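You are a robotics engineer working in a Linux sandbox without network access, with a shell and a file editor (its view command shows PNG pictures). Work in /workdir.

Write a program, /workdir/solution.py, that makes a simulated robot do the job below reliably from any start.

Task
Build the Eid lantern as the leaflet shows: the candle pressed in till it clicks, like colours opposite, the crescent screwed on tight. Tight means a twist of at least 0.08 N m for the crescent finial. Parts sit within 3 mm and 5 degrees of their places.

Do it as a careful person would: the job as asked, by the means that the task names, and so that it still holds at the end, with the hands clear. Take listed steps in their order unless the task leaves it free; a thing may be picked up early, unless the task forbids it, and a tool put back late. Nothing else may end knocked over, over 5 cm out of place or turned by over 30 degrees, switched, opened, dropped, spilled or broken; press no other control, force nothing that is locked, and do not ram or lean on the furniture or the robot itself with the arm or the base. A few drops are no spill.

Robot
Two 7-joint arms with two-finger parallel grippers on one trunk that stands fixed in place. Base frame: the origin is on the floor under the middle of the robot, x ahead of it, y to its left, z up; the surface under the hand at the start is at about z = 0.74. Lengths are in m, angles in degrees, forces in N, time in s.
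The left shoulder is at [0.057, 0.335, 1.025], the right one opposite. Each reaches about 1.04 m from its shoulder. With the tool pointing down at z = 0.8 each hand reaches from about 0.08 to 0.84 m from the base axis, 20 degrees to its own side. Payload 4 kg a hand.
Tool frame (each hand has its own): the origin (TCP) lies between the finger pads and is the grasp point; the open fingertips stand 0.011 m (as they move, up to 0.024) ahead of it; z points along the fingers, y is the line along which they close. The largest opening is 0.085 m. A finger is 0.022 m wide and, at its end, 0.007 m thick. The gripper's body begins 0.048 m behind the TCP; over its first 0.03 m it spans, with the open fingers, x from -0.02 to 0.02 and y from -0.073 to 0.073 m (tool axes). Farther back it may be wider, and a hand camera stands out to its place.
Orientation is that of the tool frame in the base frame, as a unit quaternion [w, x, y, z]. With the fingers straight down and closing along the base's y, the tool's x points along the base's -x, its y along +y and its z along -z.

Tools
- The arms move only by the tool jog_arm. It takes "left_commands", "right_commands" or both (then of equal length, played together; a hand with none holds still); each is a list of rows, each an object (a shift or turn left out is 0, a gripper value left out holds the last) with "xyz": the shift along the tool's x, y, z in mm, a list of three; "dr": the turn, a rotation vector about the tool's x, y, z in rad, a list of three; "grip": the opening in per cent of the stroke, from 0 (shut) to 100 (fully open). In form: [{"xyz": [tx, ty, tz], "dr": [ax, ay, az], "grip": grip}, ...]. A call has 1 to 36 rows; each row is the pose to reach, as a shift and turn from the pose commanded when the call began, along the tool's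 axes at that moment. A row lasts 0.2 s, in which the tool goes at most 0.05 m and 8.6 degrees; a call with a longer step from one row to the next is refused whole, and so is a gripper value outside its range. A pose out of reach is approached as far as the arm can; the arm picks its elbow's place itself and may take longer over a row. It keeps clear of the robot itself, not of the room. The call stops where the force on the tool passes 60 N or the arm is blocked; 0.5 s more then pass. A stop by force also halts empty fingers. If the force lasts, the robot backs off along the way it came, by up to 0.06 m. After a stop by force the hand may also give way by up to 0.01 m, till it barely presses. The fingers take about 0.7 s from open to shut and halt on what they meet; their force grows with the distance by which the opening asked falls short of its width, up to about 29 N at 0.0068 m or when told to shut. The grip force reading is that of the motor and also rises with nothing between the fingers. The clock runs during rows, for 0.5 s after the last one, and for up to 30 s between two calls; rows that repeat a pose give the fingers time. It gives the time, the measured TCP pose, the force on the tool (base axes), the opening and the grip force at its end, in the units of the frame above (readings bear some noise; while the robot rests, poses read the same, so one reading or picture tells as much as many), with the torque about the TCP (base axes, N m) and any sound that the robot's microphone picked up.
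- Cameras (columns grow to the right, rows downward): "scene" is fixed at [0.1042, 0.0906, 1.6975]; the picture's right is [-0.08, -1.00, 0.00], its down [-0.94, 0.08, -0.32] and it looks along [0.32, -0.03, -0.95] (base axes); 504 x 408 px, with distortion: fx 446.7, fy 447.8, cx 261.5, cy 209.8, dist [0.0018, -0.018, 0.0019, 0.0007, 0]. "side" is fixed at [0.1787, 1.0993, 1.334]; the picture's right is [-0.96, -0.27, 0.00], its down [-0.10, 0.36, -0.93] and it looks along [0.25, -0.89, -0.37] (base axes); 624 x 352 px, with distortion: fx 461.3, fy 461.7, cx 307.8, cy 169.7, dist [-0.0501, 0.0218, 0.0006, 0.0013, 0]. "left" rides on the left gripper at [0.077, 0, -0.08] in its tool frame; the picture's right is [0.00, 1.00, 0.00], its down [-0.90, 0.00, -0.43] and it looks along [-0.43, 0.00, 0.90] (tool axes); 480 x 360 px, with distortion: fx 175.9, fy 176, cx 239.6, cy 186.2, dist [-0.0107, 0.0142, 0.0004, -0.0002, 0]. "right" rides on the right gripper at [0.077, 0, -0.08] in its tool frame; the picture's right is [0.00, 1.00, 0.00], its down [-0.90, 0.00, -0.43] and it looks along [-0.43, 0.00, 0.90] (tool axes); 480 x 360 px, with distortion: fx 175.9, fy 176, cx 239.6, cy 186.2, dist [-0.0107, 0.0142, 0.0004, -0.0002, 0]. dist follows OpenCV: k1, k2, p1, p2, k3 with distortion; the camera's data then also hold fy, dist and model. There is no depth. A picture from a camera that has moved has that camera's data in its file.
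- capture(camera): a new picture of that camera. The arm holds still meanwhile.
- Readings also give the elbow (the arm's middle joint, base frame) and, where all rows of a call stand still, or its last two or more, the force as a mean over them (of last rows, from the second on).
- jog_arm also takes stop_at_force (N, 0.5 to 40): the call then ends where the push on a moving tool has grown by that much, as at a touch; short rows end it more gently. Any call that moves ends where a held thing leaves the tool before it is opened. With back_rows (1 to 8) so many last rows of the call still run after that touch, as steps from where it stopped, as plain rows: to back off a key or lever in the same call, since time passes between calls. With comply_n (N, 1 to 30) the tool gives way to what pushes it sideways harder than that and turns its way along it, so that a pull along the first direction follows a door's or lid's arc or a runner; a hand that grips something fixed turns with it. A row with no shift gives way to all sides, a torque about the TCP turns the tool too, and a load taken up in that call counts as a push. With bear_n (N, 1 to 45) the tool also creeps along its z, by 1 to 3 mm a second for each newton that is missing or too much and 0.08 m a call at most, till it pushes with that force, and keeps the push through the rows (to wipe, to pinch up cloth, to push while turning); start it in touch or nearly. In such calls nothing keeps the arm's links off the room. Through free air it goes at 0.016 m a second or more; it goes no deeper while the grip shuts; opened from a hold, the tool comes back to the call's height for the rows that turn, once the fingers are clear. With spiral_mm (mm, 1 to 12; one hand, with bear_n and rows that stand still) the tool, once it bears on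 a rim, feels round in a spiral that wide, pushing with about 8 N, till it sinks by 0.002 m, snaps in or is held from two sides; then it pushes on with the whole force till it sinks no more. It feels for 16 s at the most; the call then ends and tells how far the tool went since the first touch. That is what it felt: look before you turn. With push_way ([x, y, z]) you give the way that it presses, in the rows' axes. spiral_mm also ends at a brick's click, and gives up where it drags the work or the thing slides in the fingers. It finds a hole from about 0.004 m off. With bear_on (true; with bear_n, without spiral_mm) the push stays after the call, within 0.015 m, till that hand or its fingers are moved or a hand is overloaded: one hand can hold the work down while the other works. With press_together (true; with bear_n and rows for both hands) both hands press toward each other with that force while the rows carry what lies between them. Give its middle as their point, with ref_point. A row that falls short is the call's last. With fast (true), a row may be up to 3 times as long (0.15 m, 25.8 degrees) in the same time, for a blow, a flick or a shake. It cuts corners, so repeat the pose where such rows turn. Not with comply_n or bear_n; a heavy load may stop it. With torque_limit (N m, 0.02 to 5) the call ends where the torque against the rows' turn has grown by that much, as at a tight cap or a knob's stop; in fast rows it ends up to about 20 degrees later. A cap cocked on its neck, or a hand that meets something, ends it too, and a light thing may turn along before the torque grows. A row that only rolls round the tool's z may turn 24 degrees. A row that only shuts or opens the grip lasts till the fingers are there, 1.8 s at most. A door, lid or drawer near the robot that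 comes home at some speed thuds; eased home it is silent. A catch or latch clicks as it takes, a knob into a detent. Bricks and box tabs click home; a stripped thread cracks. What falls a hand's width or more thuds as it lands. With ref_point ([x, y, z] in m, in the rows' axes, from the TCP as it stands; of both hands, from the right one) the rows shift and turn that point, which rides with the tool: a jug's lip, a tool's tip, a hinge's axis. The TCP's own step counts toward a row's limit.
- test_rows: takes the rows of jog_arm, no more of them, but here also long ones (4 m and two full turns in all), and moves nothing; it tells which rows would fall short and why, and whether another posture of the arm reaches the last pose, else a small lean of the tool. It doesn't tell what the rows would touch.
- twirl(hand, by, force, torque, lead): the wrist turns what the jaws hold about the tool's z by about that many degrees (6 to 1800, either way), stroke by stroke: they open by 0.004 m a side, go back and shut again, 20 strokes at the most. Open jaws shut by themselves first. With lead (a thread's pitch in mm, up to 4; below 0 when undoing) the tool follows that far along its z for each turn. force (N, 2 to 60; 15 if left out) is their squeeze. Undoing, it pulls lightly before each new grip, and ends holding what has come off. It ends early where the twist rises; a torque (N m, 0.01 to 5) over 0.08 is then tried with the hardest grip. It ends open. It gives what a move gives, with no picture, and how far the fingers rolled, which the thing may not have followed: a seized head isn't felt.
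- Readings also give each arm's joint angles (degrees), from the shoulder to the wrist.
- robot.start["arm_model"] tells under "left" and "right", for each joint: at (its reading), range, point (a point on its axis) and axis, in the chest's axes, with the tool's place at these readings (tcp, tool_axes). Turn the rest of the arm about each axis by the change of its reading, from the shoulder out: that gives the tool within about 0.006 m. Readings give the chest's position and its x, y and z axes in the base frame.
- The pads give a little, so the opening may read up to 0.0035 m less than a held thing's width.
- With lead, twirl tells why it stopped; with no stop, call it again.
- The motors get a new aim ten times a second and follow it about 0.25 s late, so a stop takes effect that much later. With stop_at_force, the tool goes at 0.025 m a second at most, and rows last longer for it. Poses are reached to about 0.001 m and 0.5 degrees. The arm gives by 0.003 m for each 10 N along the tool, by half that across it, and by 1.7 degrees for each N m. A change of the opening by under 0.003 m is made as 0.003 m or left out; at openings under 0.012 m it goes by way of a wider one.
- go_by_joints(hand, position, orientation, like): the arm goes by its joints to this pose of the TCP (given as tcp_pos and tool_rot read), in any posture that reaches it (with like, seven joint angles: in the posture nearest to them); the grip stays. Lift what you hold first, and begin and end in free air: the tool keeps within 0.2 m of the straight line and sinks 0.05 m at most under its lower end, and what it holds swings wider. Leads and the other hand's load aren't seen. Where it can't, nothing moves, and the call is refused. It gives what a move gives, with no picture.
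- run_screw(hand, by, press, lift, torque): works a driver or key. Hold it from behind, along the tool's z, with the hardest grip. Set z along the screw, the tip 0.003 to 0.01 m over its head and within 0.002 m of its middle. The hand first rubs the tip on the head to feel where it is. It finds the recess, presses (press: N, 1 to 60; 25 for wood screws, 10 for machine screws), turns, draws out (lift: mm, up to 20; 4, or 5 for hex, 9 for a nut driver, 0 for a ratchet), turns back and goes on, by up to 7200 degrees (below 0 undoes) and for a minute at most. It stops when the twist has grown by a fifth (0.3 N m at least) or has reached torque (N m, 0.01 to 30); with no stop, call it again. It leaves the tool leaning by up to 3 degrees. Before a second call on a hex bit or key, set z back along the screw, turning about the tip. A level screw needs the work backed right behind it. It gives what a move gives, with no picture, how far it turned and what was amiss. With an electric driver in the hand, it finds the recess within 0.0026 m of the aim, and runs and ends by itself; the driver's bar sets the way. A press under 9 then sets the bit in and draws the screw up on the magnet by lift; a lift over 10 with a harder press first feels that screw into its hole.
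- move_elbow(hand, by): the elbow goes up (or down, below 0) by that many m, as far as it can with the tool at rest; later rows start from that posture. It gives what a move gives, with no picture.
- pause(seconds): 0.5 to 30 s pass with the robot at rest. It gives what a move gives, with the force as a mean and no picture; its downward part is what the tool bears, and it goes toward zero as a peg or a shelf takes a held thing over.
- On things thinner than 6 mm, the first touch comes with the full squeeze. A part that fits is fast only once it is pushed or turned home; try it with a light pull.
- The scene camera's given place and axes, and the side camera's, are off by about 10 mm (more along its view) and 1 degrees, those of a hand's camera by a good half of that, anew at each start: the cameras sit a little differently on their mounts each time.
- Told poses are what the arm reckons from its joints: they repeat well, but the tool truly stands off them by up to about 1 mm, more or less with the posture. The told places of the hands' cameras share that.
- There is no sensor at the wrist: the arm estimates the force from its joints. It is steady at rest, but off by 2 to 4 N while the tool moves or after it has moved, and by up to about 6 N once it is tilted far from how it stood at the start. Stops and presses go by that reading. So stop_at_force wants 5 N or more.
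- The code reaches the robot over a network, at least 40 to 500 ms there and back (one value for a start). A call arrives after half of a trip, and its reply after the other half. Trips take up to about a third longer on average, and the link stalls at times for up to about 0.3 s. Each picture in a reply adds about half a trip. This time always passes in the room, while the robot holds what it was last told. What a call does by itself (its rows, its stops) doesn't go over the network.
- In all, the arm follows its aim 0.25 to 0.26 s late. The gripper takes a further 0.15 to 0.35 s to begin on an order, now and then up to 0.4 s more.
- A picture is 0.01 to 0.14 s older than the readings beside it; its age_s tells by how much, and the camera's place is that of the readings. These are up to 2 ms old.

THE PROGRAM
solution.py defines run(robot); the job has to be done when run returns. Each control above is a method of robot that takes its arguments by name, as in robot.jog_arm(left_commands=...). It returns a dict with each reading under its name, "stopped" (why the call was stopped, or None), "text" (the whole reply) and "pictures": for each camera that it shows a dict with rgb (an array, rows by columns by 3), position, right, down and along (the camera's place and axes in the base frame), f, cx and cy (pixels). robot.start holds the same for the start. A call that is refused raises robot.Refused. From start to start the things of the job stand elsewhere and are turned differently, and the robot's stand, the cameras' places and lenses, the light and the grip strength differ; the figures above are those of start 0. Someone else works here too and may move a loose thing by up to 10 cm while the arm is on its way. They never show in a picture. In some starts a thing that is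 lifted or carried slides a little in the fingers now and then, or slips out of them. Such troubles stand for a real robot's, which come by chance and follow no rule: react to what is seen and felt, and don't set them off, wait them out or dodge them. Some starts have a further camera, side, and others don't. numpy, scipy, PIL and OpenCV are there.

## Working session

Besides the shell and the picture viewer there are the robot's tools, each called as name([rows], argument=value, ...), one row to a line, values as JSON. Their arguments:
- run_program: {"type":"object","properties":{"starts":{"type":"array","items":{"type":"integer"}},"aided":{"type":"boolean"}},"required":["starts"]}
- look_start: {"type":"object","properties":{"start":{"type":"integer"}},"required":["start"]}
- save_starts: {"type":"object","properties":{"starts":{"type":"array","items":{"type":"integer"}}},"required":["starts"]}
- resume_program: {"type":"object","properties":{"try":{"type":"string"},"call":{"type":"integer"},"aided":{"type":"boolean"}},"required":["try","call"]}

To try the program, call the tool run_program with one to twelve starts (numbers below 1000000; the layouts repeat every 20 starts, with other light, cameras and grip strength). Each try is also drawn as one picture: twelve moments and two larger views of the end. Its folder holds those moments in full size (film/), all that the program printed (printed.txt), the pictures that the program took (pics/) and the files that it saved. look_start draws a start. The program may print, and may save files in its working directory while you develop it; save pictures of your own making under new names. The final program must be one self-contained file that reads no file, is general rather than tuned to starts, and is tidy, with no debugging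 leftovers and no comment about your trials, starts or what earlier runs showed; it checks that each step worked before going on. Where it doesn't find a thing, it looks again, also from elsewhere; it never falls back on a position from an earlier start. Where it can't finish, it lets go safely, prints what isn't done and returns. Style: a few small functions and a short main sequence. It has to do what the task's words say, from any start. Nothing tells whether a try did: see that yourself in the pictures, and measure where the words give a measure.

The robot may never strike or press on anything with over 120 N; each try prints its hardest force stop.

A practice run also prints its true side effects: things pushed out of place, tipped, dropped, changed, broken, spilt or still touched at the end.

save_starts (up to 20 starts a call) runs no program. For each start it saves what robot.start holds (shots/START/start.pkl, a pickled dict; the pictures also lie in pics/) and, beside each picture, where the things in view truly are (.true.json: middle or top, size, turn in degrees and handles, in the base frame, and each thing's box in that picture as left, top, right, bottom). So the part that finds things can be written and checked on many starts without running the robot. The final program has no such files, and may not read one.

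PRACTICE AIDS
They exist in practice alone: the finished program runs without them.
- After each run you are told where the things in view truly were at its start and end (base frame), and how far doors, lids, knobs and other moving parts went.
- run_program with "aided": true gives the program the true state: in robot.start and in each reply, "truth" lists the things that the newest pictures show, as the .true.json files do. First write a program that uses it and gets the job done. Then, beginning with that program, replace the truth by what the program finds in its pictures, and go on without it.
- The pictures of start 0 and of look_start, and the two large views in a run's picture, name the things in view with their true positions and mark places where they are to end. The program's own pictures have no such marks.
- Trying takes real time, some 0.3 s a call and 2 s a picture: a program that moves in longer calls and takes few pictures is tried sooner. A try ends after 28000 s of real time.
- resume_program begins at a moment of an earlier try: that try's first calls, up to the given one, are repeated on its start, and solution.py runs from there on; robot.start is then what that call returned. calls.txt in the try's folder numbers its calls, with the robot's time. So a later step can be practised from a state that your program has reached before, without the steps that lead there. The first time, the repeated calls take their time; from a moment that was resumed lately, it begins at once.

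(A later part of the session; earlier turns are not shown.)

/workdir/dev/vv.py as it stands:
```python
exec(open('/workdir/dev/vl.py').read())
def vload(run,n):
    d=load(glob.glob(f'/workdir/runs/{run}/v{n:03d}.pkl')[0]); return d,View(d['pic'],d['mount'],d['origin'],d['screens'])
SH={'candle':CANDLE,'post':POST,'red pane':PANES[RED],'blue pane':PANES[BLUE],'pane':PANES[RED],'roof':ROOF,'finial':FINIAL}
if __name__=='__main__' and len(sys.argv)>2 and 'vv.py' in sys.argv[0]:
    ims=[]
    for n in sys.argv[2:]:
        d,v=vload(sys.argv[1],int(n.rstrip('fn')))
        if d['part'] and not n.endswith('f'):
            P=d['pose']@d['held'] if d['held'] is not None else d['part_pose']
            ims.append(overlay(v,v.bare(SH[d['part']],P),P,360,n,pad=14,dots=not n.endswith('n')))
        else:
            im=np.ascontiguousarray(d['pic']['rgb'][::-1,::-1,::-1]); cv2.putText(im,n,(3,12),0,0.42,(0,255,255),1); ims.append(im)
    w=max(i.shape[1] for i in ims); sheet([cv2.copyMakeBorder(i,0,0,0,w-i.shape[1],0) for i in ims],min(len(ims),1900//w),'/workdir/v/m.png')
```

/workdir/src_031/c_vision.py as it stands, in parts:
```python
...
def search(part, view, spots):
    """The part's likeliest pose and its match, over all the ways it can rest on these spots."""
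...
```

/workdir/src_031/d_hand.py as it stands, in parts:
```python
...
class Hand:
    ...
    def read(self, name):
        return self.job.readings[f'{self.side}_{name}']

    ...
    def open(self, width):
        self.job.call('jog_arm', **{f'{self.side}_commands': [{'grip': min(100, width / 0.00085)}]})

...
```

View /workdir/runs/032_start20/film.png

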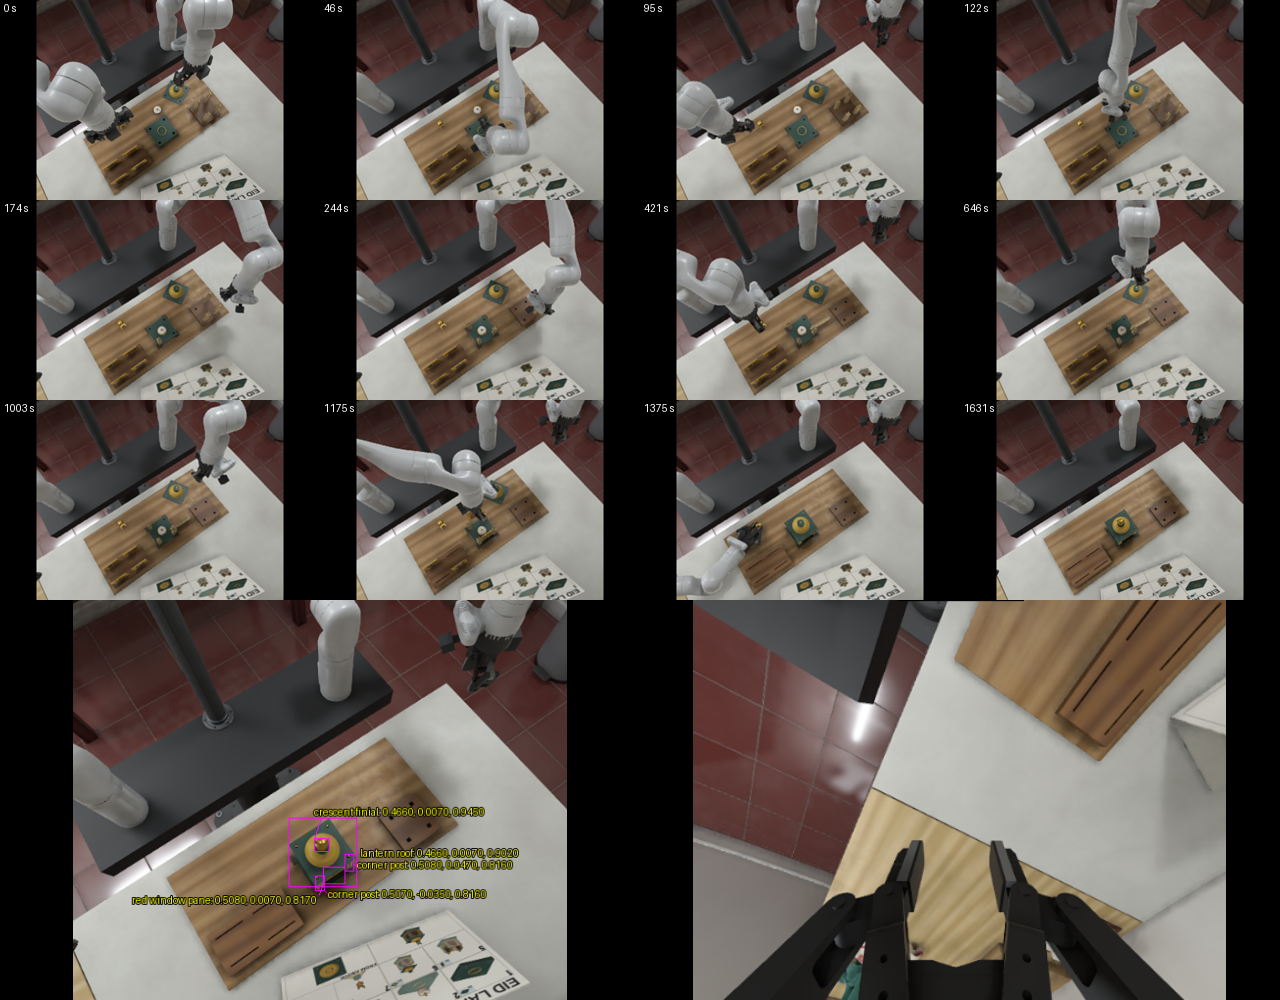

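```bash
cd /workdir && awk '$1>=240 && $1<=1135' runs/032_start20/log.txt | cut -c1-190
```

```text
 242 #37 at grip 0.49 [0.1 1.3 0.0 0.2 0.0 0.0] 
 244 #37 gripped 0.016 [0.0 1.7 0.7 0.0 0.0 0.0] 
 247 #37 short [32.6 64.7 54.8 -0.1 -0.2 -0.2] [-41.3 39.5 896.0 90.1 0.0 0.0] [6.2 28.8 -34.3 92.4 17.9 64.2 45.0] 
 247 #37 MISS the left arm stopped short (stopped in row 9 (left hand): the held thing left the tool; the commanded pose is now the measured one) 
 248 #37 TRY call 123 post 
 255 #39 tumble [-2.1 4.5 -0.8] [-15.4 257.9 873.6 -159.2 -57.9 3.3] 
 255 #39 inspect post 0.0455 [58.1 293.0 921.5 -163.3 -59.0 -172.4]  TRUE [20.0 95.0 765.0] y-90.0 t77
 266 #40 survey 0 post 0.159 [203.6 -159.8 748.0 71.4 0.0 90.0] 
 299 #41 survey 1 post 0.373 [-66.1 163.6 754.0 -59.2 0.0 90.0] 
 329 #42 survey 2 post 0.274 [11.4 154.0 771.9 11.9 0.0 100.0] 
 329 #42 survey tumble 0.416 [229.4 52.9 818.8 111.0 -7.4 120.1] 
 363 #43 survey 3 post 0.42 [22.4 144.3 754.0 3.0 0.0 90.0] 
 390 #44 survey 4 post 0.496 [41.4 -379.9 754.0 -158.0 0.0 90.0] 
 390 #44 survey tumble 0.496 [41.4 -379.9 754.0 -158.0 0.0 90.0] 
 427 #46 tilted 0.0853 [54.6 -326.2 775.4 -90.3 -2.7 89.3] 
 427 #46 tumble [5.4 6.5 -5.4 7.4 2.5 2.0 3.3] [0.8 -305.3 832.1 -85.3 -12.1 139.2] 
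 427 #46 inspect post 0.0741 [47.8 -327.6 770.0 -90.5 0.0 90.0]  TRUE [41.0 -41.0 816.0] y-90.0 t0
 439 #47 survey 0 post 0.654 [69.7 -420.0 749.4 -167.6 0.2 80.0] 
 466 #48 survey 1 post 0.367 [-66.0 163.5 754.0 -59.2 0.0 90.0] 
 501 #49 survey 2 post 0.303 [11.7 153.1 772.4 10.5 0.3 100.0] 
 535 #51 tilted 0.0977 [85.3 -339.3 760.5 -90.2 -8.1 90.6] 
 535 #51 tumble [-5.5 -4.3 7.1 6.5 3.8 11.4 7.8] [73.2 -296.9 837.7 146.8 0.5 179.8] 
 535 #51 inspect post 0.114 [72.7 -297.8 736.4 152.3 0.4 0.3]  TRUE [41.0 -41.0 816.0] y-90.0 t0
 550 #52 survey 0 post 0.333 [22.8 144.5 754.3 -0.9 -0.2 80.0] 
 579 #53 survey 1 post 0.372 [-66.0 163.8 754.0 -59.1 0.0 90.0] 
 612 #54 survey 2 post 0.267 [11.7 152.9 772.1 11.4 0.1 100.0] 
 612 #54 survey tumble 0.352 [245.7 61.4 806.3 105.1 19.8 125.4] 
 646 #55 survey 3 post 0.433 [23.2 143.1 754.0 2.4 0.0 90.0] 
 672 #56 survey 4 post 0.639 [124.7 -290.3 764.3 7.8 0.9 100.0] 
 699 #58 tilted 0.0538 [125.9 -287.0 755.3 -8.7 -13.3 102.2] 
 699 #58 tumble [2.8 3.3 1.2 1.5 -0.6 7.3 -1.6] [72.3 -304.6 838.5 -31.2 -11.5 174.0] 
 699 #58 inspect post 0.0728 [86.1 -324.7 740.2 -24.9 -9.6 -7.0]  TRUE [41.0 -41.0 816.0] y-90.0 t0
 711 #59 survey 0 post 0.35 [13.3 136.6 770.9 11.6 0.1 100.0] 
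 744 #60 survey 1 post 0.369 [-65.7 163.7 754.0 -59.3 0.0 90.0] 
 774 #61 survey 2 post 0.292 [11.6 153.1 771.9 11.5 0.1 100.0] 
 774 #61 survey tumble 0.4 [258.1 59.4 799.6 31.7 -52.5 155.9] 
 804 #62 survey 3 post 0.421 [23.1 143.0 754.0 2.3 0.0 90.0] 
 828 #63 survey 4 post 0.173 [25.9 -343.4 748.0 27.9 0.0 90.0] 
 828 #63 survey tumble 0.352 [25.2 143.3 754.0 -176.4 23.0 -74.7] 
 863 #64 survey 5 post 0.411 [-146.2 114.1 754.0 120.5 0.0 90.0] 
 899 #65 survey 6 post 0.401 [20.7 142.5 754.0 -7.0 0.0 90.0] 
 899 #65 survey tumble 0.401 [20.7 142.5 754.0 -7.0 0.0 90.0] 
 938 #66 survey 7 post 0.394 [-62.3 161.8 754.0 -59.2 0.0 90.0] 
 972 #67 survey 8 post 0.33 [21.6 138.3 754.5 -1.9 -0.3 80.0] 
 972 #67 survey tumble 0.403 [22.7 142.1 755.7 179.3 6.3 -77.5] 
1009 #69 tilted 0.321 [19.8 139.3 758.2 5.0 5.5 92.6] 
1009 #69 tumble [18.9 15.9 14.5 22.3 26.1 43.9 40.5] [17.7 28.7 780.7 178.4 1.6 102.9] 
1009 #69 inspect post 0.439 [21.4 131.2 757.3 178.5 2.2 -77.2]  TRUE [20.0 95.0 765.0] y-90.0 t77
1009 #69 plan post left 2.48 0.016 [20.1 116.0 780.4 -92.0 -12.8 2.2] [-86.1 32.6 977.6 -90.0 -45.0 0.0] 
1031 #70 at grip 0.303 [-0.4 0.0 -0.4 -0.0 0.1 -0.0] 
1033 #70 gripped 0.016 [-0.0 -1.1 -0.1 0.0 0.0 0.0] 
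1036 #71 hold 0.273 [-0.8 3.5 -3.6 0.0 0.0 -0.0]  TRUE [-86.0 7.0 976.0] y-91.0 t44
1036 #71 held out 0.321 [-0.0 3.4 -6.3 0.0 0.0 3.2]  TRUE [-86.0 7.0 976.0] y-91.0 t44
1036 #71 plan post right 15 0.016 [-85.0 -25.0 1007.1 -89.9 41.5 -0.3] [-41.3 41.2 857.7 -89.9 0.0 0.0] 
1046 #72 at grip 0.462 [0.7 -1.9 0.0 0.3 0.0 0.0] 
1048 #72 gripped 0.016 [-0.0 -1.8 -0.2 0.0 0.0 0.0] 
1063 #73 hold 0.681 [0.7 0.0 -1.5 0.0 0.0 0.0]  TRUE [-41.0 43.0 853.0] y-90.0 t3
1063 #73 base now 0.384 [-0.2 0.4 0.0 0.1 0.0 0.0] 
1065 #73 lower 18 [0.4 1.1 18.1 0.1 -0.1 -0.2] False False [1.0 0.9 1.5]  TRUE [-41.0 42.0 834.0] y-90.0 t3
1068 #73 lower 9 [-0.5 0.1 14.6 0.1 -0.1 -0.2] True False [0.5 -0.1 1.6]  TRUE [-41.0 42.0 830.0] y-90.0 t3
1068 #73 RIM 
1069 #73 lower 18.6 [0.9 -0.7 18.5 0.1 0.0 -0.3] False False [1.2 -0.5 -0.7]  TRUE [-40.0 43.0 834.0] y-90.0 t3
1072 #73 lower 9 [0.7 -0.0 14.5 0.1 0.0 -0.3] True False [0.8 -0.1 1.4]  TRUE [-40.0 43.0 830.0] y-90.0 t3
1072 #73 RIM 
1073 #73 lower 18.5 [-0.0 0.1 18.4 0.1 0.0 -0.3] False False [0.8 -1.0 -0.2]  TRUE [-40.0 44.0 834.0] y-90.0 t3
1076 #73 lower 9 [-0.5 -0.6 14.8 0.1 0.0 -0.3] True False [1.7 0.2 1.1]  TRUE [-40.0 45.0 830.0] y-90.0 t3
1076 #73 RIM 
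1077 #73 lower 18.8 [0.8 1.6 18.0 0.2 0.0 -0.3] False False [2.3 0.7 0.4]  TRUE [-43.0 43.0 834.0] y-90.0 t3
1079 #73 lower 9 [-0.3 0.1 14.9 0.1 0.0 -0.3] True False [1.5 -0.6 2.3]  TRUE [-42.0 44.0 830.0] y-90.0 t3
1079 #73 RIM 
1080 #73 lower 18.9 [0.5 0.9 18.0 0.1 0.0 -0.3] False False [1.6 -0.4 -0.8]  TRUE [-44.0 42.0 834.0] y-90.0 t3
1083 #73 lower 9 [0.2 0.1 14.7 0.1 0.0 -0.3] True False [0.3 0.0 1.6]  TRUE [-43.0 42.0 830.0] y-90.0 t3
1083 #73 RIM 
1084 #73 lower 18.7 [0.1 -0.3 18.9 0.1 0.0 -0.3] False False [1.0 0.1 -0.9]  TRUE [-42.0 41.0 834.0] y-90.0 t3
1086 #73 lower 9 [-0.0 -0.3 14.7 0.1 0.0 -0.3] True False [0.8 0.0 2.0]  TRUE [-42.0 41.0 830.0] y-90.0 t3
1086 #73 RIM 
1087 #73 lower 18.7 [-0.4 0.5 18.9 0.1 0.0 -0.3] False False [0.7 -0.3 -0.8]  TRUE [-40.0 40.0 834.0] y-90.0 t3
1090 #73 lower 9 [-0.3 0.4 14.5 0.1 0.0 -0.3] True False [0.7 -0.3 1.6]  TRUE [-40.0 41.0 830.0] y-90.0 t3
1090 #73 RIM 
1091 #73 lower 18.5 [0.5 -0.2 18.7 0.1 0.0 -0.3] False False [0.7 -0.1 -0.6]  TRUE [-42.0 43.0 834.0] y-90.0 t3
1094 #73 lower 9 [0.3 -0.5 14.5 0.1 0.0 -0.3] True False [0.4 0.3 1.7]  TRUE [-41.0 43.0 830.0] y-90.0 t3
1094 #73 RIM 
1095 #73 lower 18.5 [0.2 0.2 18.9 0.1 -0.2 -0.3] False False [0.5 -0.4 -0.5]  TRUE [-38.0 44.0 834.0] y-90.0 t3
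1097 #73 lower 9 [-0.0 0.1 14.6 0.1 0.0 -0.3] True False [0.1 0.0 0.8]  TRUE [-38.0 44.0 830.0] y-90.0 t3
1097 #73 RIM 
1098 #73 lower 18.6 [0.3 0.5 18.3 0.1 0.0 -0.3] False False [2.2 -0.4 -1.1]  TRUE [-42.0 46.0 834.0] y-90.0 t3
1100 #73 lower 9 [0.2 0.2 14.8 0.1 0.0 -0.3] True False [0.8 -0.1 1.7]  TRUE [-41.0 46.0 830.0] y-90.0 t3
1100 #73 RIM 
1102 #73 lower 18.8 [-0.2 0.2 18.8 0.1 0.0 -0.3] False False [2.1 -0.3 -0.6]  TRUE [-44.0 44.0 834.0] y-90.0 t3
1104 #73 lower 9 [-0.5 -0.4 14.8 -0.0 0.0 -0.3] True False [1.1 -1.1 2.6]  TRUE [-44.0 45.0 830.0] y-90.0 t3
1104 #73 RIM 
1105 #73 lower 18.8 [0.4 0.0 18.8 -0.0 0.0 -0.3] False False [0.7 0.1 0.1]  TRUE [-45.0 41.0 834.0] y-90.0 t3
1108 #73 lower 9 [0.4 -0.2 14.6 -0.0 0.0 -0.3] True False [0.9 -0.3 1.4]  TRUE [-45.0 41.0 830.0] y-90.0 t3
1108 #73 RIM 
1109 #73 lower 18.6 [0.2 0.6 18.4 -0.0 0.0 -0.3] False False [0.6 0.2 -1.1]  TRUE [-41.0 39.0 834.0] y-90.0 t3
1112 #73 lower 9 [0.2 0.7 8.7 -0.0 0.0 -0.2] False False [1.3 -0.3 1.8]  TRUE [-41.0 39.0 824.0] y-90.0 t3
1115 #73 lower -15 [0.2 -1.9 0.5 0.1 0.0 0.0] True False [0.7 -1.3 0.6]  TRUE [-41.0 43.0 816.0] y-90.0 t2
1116 #73 TRY call 252 red pane 
1123 #75 inspect red pane 0.67 [5.0 -170.0 746.0 90.0 0.0 0.0]  TRUE [5.0 -170.0 797.0] y-90.0 t0
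1123 #75 plan red pane right 15 0.003 [5.0 -170.0 840.5 -90.0 0.0 0.0] [40.8 0.4 860.5 -89.9 0.0 0.0] 
1132 #75 gripped 0.0027 [-0.0 0.0 0.7 0.0 0.0 0.0] 
1135 #76 hold 0.661 [0.0 0.3 0.0 0.0 0.0 0.0]  TRUE [40.0 0.0 946.0] y-90.0 t0
1135 #76 base now 0.587 [-0.0 0.4 0.0 0.0 0.0 0.0] 
```

```bash
cd /workdir && python3 dev/vv.py 032_start20 70f 71f 72f 71 68 69 && echo ok
```

```text
ok
```

View /workdir/v/m.png

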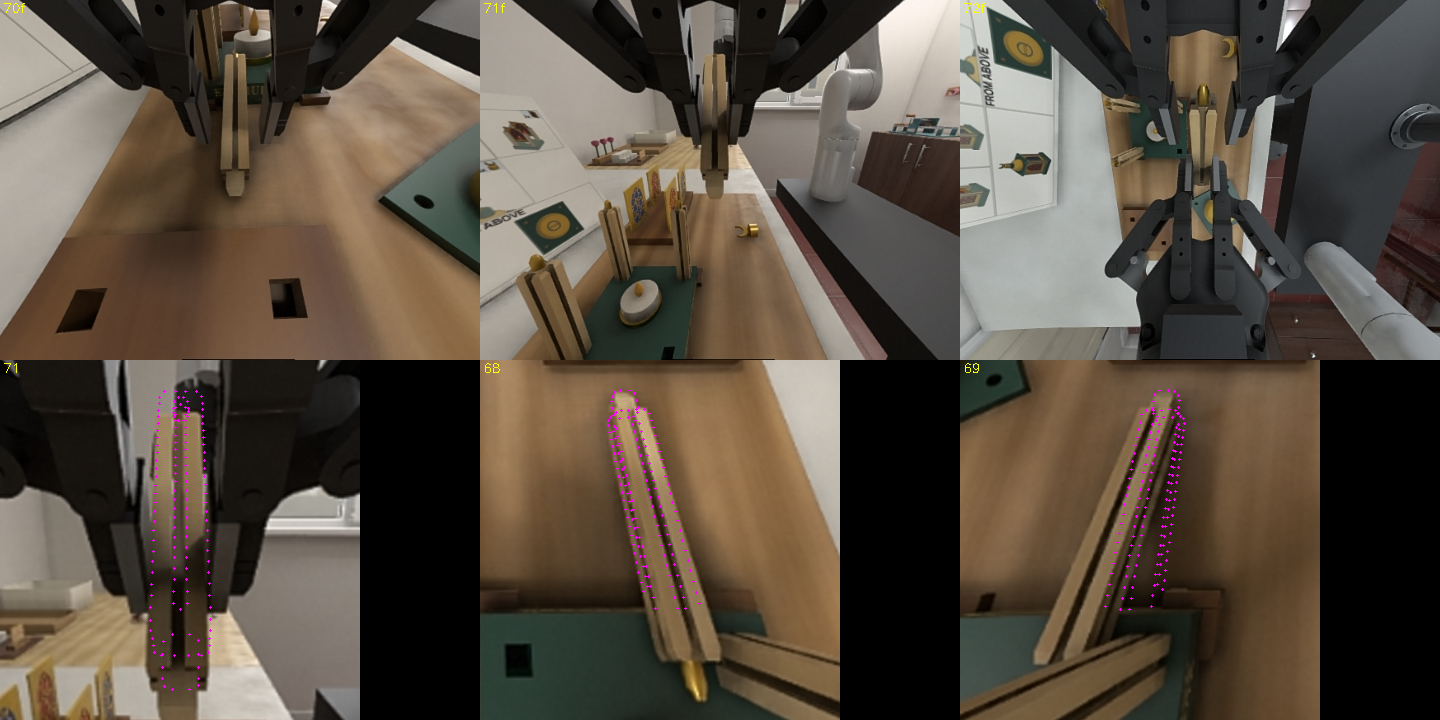

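```bash
cd /workdir && python3 - <<'EOF'
import glob,re
for f in sorted(glob.glob('runs/0*/log.txt')):
    L=open(f).read().split('\n')
    if any('DROPPED' in l for l in L): continue
    cur='';out=[];short=''
    for l in L:
        m=re.search(r' plan ((?:red |blue )?\w+)',l)
        if m: cur=m.group(1)
        if ' short ' in l: short=l
        if 'MISS' in l and ('left the tool' in l or 'slipped' in l):
            m=re.search(r'row (\d+)',l); out.append(cur+(':r'+m.group(1) if m else ':?'))
    if out: print(f.split('/')[1],out)
EOF
sed -n '/ 390 /,$p' runs/032_start27/log.txt | head -0; awk '$1>=400 && $1<=560' runs/032_start27/log.txt | cut -c1-190;  awk '$1>=540 && $1<=640' runs/032_start28/log.txt | cut -c1-190
```

```text
019_start3 ['blue pane:r4', 'blue pane:r5']
019_start4 ['blue pane:r5']
019_start9 ['finial:r7']
021_start13 ['red pane:r5']
024_start15 ['finial:r14']
024_start16 ['blue pane:r4']
024_start17 ['red pane:r5']
029_start3 ['red pane:r15']
031_start3 ['blue pane:r5']
032_start20 ['post:r9']
032_start27 ['roof:r5', 'finial:r14']
 403 #59 plan roof right 15 0.03 [-169.2 128.9 809.6 -125.6 0.0 0.0] [-0.5 -0.5 933.6 -119.9 0.0 0.0] 
 411 #60 at grip 0.53 [-0.0 -0.2 0.0 -0.1 0.0 0.0] 
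 413 #60 gripped 0.0295 [-0.2 -0.3 -0.4 -0.0 0.0 0.0] 
 415 #60 short [-168.6 128.9 -12.5 -5.5 0.1 0.1] [-0.3 -0.2 969.0 -119.9 0.0 0.0] [30.4 40.2 -38.7 73.9 24.9 74.1 -14.5] 
 415 #60 MISS the right arm stopped short (stopped in row 5 (right hand): the held thing left the tool; the commanded pose is now the measured one) 
 416 #60 TRY call 233 roof 
 426 #62 tilted 0.692 [-169.5 129.5 746.6 78.8 -0.1 -0.1] 
 426 #62 tumble [69.2 39.5 63.2 63.1 59.4] [-169.5 129.4 751.2 -11.2 0.0 -179.6] 
 426 #62 inspect roof 0.692 [-169.5 129.5 746.0 78.8 0.0 0.0]  TRUE [-170.0 130.0 778.0] y-101.0 t0
 439 #62 plan roof right 15 0.03 [-169.5 129.5 809.6 -131.2 0.0 0.0] [-0.5 -0.5 933.6 -119.9 0.0 0.0] 
 447 #63 at grip 0.528 [-0.3 0.1 0.0 0.0 0.0 0.0] 
 449 #63 gripped 0.0295 [0.2 -0.1 -0.4 -0.0 0.0 0.0] 
 452 #64 hold 0.55 [-0.0 0.1 -0.7 0.2 0.0 -0.0]  TRUE [0.0 1.0 937.0] y-90.0 t0
 454 #64 lower 14 [0.9 0.6 13.5 -0.2 0.2 0.1] False False [-2.1 -0.1 0.1]  TRUE [-1.0 2.0 917.0] y-90.0 t1
 457 #64 lower 5 [-0.1 -0.5 4.8 -0.2 0.2 0.1] False False [-1.8 0.8 1.7]  TRUE [0.0 0.0 908.0] y-90.0 t1
 459 #64 lower -12 [-0.5 -0.4 -0.5 -0.2 0.2 0.1] True False [-1.3 0.1 2.1]  TRUE [0.0 1.0 903.0] y-90.0 t0
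 460 #64 TRY call 252 finial 
 466 #66 tilted 0.662 [-77.2 -220.4 758.7 28.9 2.5 87.4] 
 466 #66 inspect finial 0.661 [-77.3 -220.5 759.0 29.2 0.0 90.0]  TRUE [-67.0 -237.0 759.0] y30.0 t90
 466 #66 plan finial right 12.5 0.026 [-66.5 -239.9 774.5 119.2 -28.0 0.0] [-142.3 -173.4 768.2 -60.0 62.0 0.0] 
 479 #67 at grip 0.477 [0.1 0.0 0.8 -0.0 -0.8 -0.0] 
 480 #67 gripped 0.0256 [0.0 0.4 1.5 0.0 0.0 -0.0] 
 484 #67 short [46.5 -39.8 -0.6 -109.8 -54.7 -0.3] [-134.2 -180.3 870.0 -79.6 52.3 0.0] [-4.0 30.8 -17.8 102.9 10.4 50.1 -27.7] 
 484 #67 MISS the right arm stopped short (stopped in row 14 (right hand): the held thing left the tool; the commanded pose is now the measured one) 
 485 #67 TRY call 265 finial 
 491 #69 tilted 0.613 [-102.9 -222.4 746.2 45.5 -0.6 0.4] 
 491 #69 tumble [28.3 33.0 45.9 60.9 55.3 55.4 25.6] [-104.1 -220.5 790.4 58.8 3.0 174.9] 
 491 #69 inspect finial 0.609 [-103.0 -222.6 746.0 45.7 0.0 0.0]  TRUE [-102.0 -222.0 765.0] y44.0 t0
 501 #71 tilted 0.668 [-103.0 -222.6 746.4 45.2 1.1 1.3] 
 501 #71 tumble [36.4 33.3 66.5 66.5 60.8 60.9 27.8] [-107.6 -218.7 788.5 44.9 -0.3 169.7] 
 501 #71 inspect finial 0.665 [-102.4 -222.6 746.0 45.2 0.0 0.0]  TRUE [-102.0 -222.0 765.0] y44.0 t0
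 501 #71 plan finial right 10.7 0.026 [-102.4 -222.6 772.0 -134.8 0.0 0.0] [-0.5 -0.5 958.0 -119.9 0.0 0.0] 
 515 #72 at grip -4.66e-09 [0.0 0.0 0.0 -0.0 0.0 0.0] 
 515 #72 MISS the finial has moved 
 515 #72 TRY call 280 finial 
 520 #74 tilted -0.00837 [-102.4 -222.6 746.0 45.2 0.0 0.0] 
 520 #74 tumble [-6.8 38.7 12.8] [-64.5 -155.3 779.0 -51.9 -24.6 -159.6] 
 520 #74 inspect finial 0.387 [-45.1 -157.4 747.0 -55.4 -23.8 23.3]  TRUE [-47.0 -156.0 765.0] y25.0 t0
 530 #76 tilted 0.638 [-47.6 -156.4 746.9 25.4 1.3 0.8] 
 530 #76 tumble [32.4 30.6 63.2 63.2 57.8 57.9 23.7] [-49.3 -152.3 790.6 22.4 -0.8 171.2] 
 530 #76 inspect finial 0.632 [-47.2 -156.5 746.0 25.5 0.0 0.0]  TRUE [-47.0 -156.0 765.0] y25.0 t0
 530 #76 plan finial right 10.7 0.026 [-47.2 -156.5 772.0 -154.5 0.0 0.0] [-0.5 -0.5 958.0 -119.9 0.0 0.0] 
 540 #77 at grip 0.701 [0.2 -0.0 0.0 -0.1 0.0 0.0] 
 542 #77 gripped 0.0259 [0.2 -0.0 0.2 0.0 0.0 0.0] 
 545 #78 hold 0.671 [0.1 0.3 0.0 0.1 0.0 0.0]  TRUE [0.0 0.0 979.0] y60.0 t0
 545 #78 base now 0.735 [0.2 -0.5 -0.0 -0.2 0.0 0.0] 
 547 #78 lower 7.5 [0.6 0.8 7.0 0.2 -0.1 -0.1] False False [-1.6 0.6 3.0]  TRUE [0.0 0.0 958.0] y60.0 t0
 549 #78 lower -1.5 [-0.0 -0.2 0.3 0.2 -0.1 -0.1] False False [-1.3 0.0 6.2]  TRUE [0.0 0.0 951.0] y60.0 t0
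 551 #78 lower -6 [0.1 -0.2 0.3 0.2 -0.1 -0.2] True False [-0.5 0.1 3.8]  TRUE [0.0 0.0 951.0] y60.0 t0
 545 #72 hold 0.515 [0.9 0.8 0.0 -10.1 0.0 0.0]  TRUE [-152.0 160.0 803.0] y169.0 t0
 547 #72 lower 20 [-0.3 0.3 20.6 -9.9 -0.1 0.1] False False [-1.5 -1.2 1.3]  TRUE [-151.0 160.0 784.0] y169.0 t0
 550 #72 lower 11 [-0.2 -0.2 11.0 -9.9 -0.1 0.1] False False [-2.2 -2.6 1.7]  TRUE [-151.0 161.0 775.0] y169.0 t0
 552 #72 lower -5 [0.3 -0.1 1.5 -9.9 -0.1 -0.2] True False [-1.9 -2.2 3.2]  TRUE [-151.0 161.0 765.0] y169.0 t0
 554 #72 TRY call 278 finial 
 567 #74 tilted 0.633 [-151.7 161.2 745.2 -9.1 1.2 0.3] 
 567 #74 inspect finial 0.634 [-151.4 161.0 746.0 -8.9 0.0 0.0]  TRUE [-152.0 161.0 765.0] y169.0 t0
 572 #74 shove right [0.5 -0.9 0.0] 0.04 [-169.5 192.4 771.3 -60.0 0.0 0.0] 
 591 #74 shoved [-0.5 -0.0 0.7 -0.1 0.2 0.0] [-0.8 0.1 1.5] 
 592 #74 TRY call 301 finial 
 606 #76 tilted 0.713 [-129.2 122.7 746.2 -14.0 -0.6 0.3] 
 606 #76 inspect finial 0.71 [-129.4 122.8 746.0 166.6 0.0 0.0]  TRUE [-129.0 122.0 765.0] y165.0 t0
 606 #76 plan finial left 10.7 0.026 [-129.4 122.8 772.0 166.6 0.0 0.0] [-1.0 -0.3 958.0 119.5 0.0 0.0] 
 615 #77 at grip 0.616 [-1.0 0.3 0.0 0.9 0.0 0.0] 
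 617 #77 gripped 0.026 [-0.3 0.0 0.2 0.0 0.0 0.0] 
 621 #78 hold 0.68 [0.0 -0.1 0.0 -0.3 0.0 0.0]  TRUE [-2.0 0.0 980.0] y118.0 t1
 621 #78 base now 0.757 [-1.0 1.0 -0.0 -0.0 0.0 0.0] 
 623 #78 lower 7.5 [0.3 0.1 7.4 -1.1 -0.1 0.2] False False [1.3 0.1 0.1]  TRUE [-1.0 2.0 958.0] y118.0 t1
 626 #78 lower -1.5 [-0.8 0.1 0.2 -1.1 0.2 -0.1] True False [-1.3 1.7 2.1]  TRUE [-1.0 1.0 951.0] y118.0 t0
 627 #78 lower -6 [-0.4 -0.2 0.3 -1.1 0.2 -0.1] True False [0.6 2.6 -0.1]  TRUE [-1.0 1.0 951.0] y118.0 t0
```

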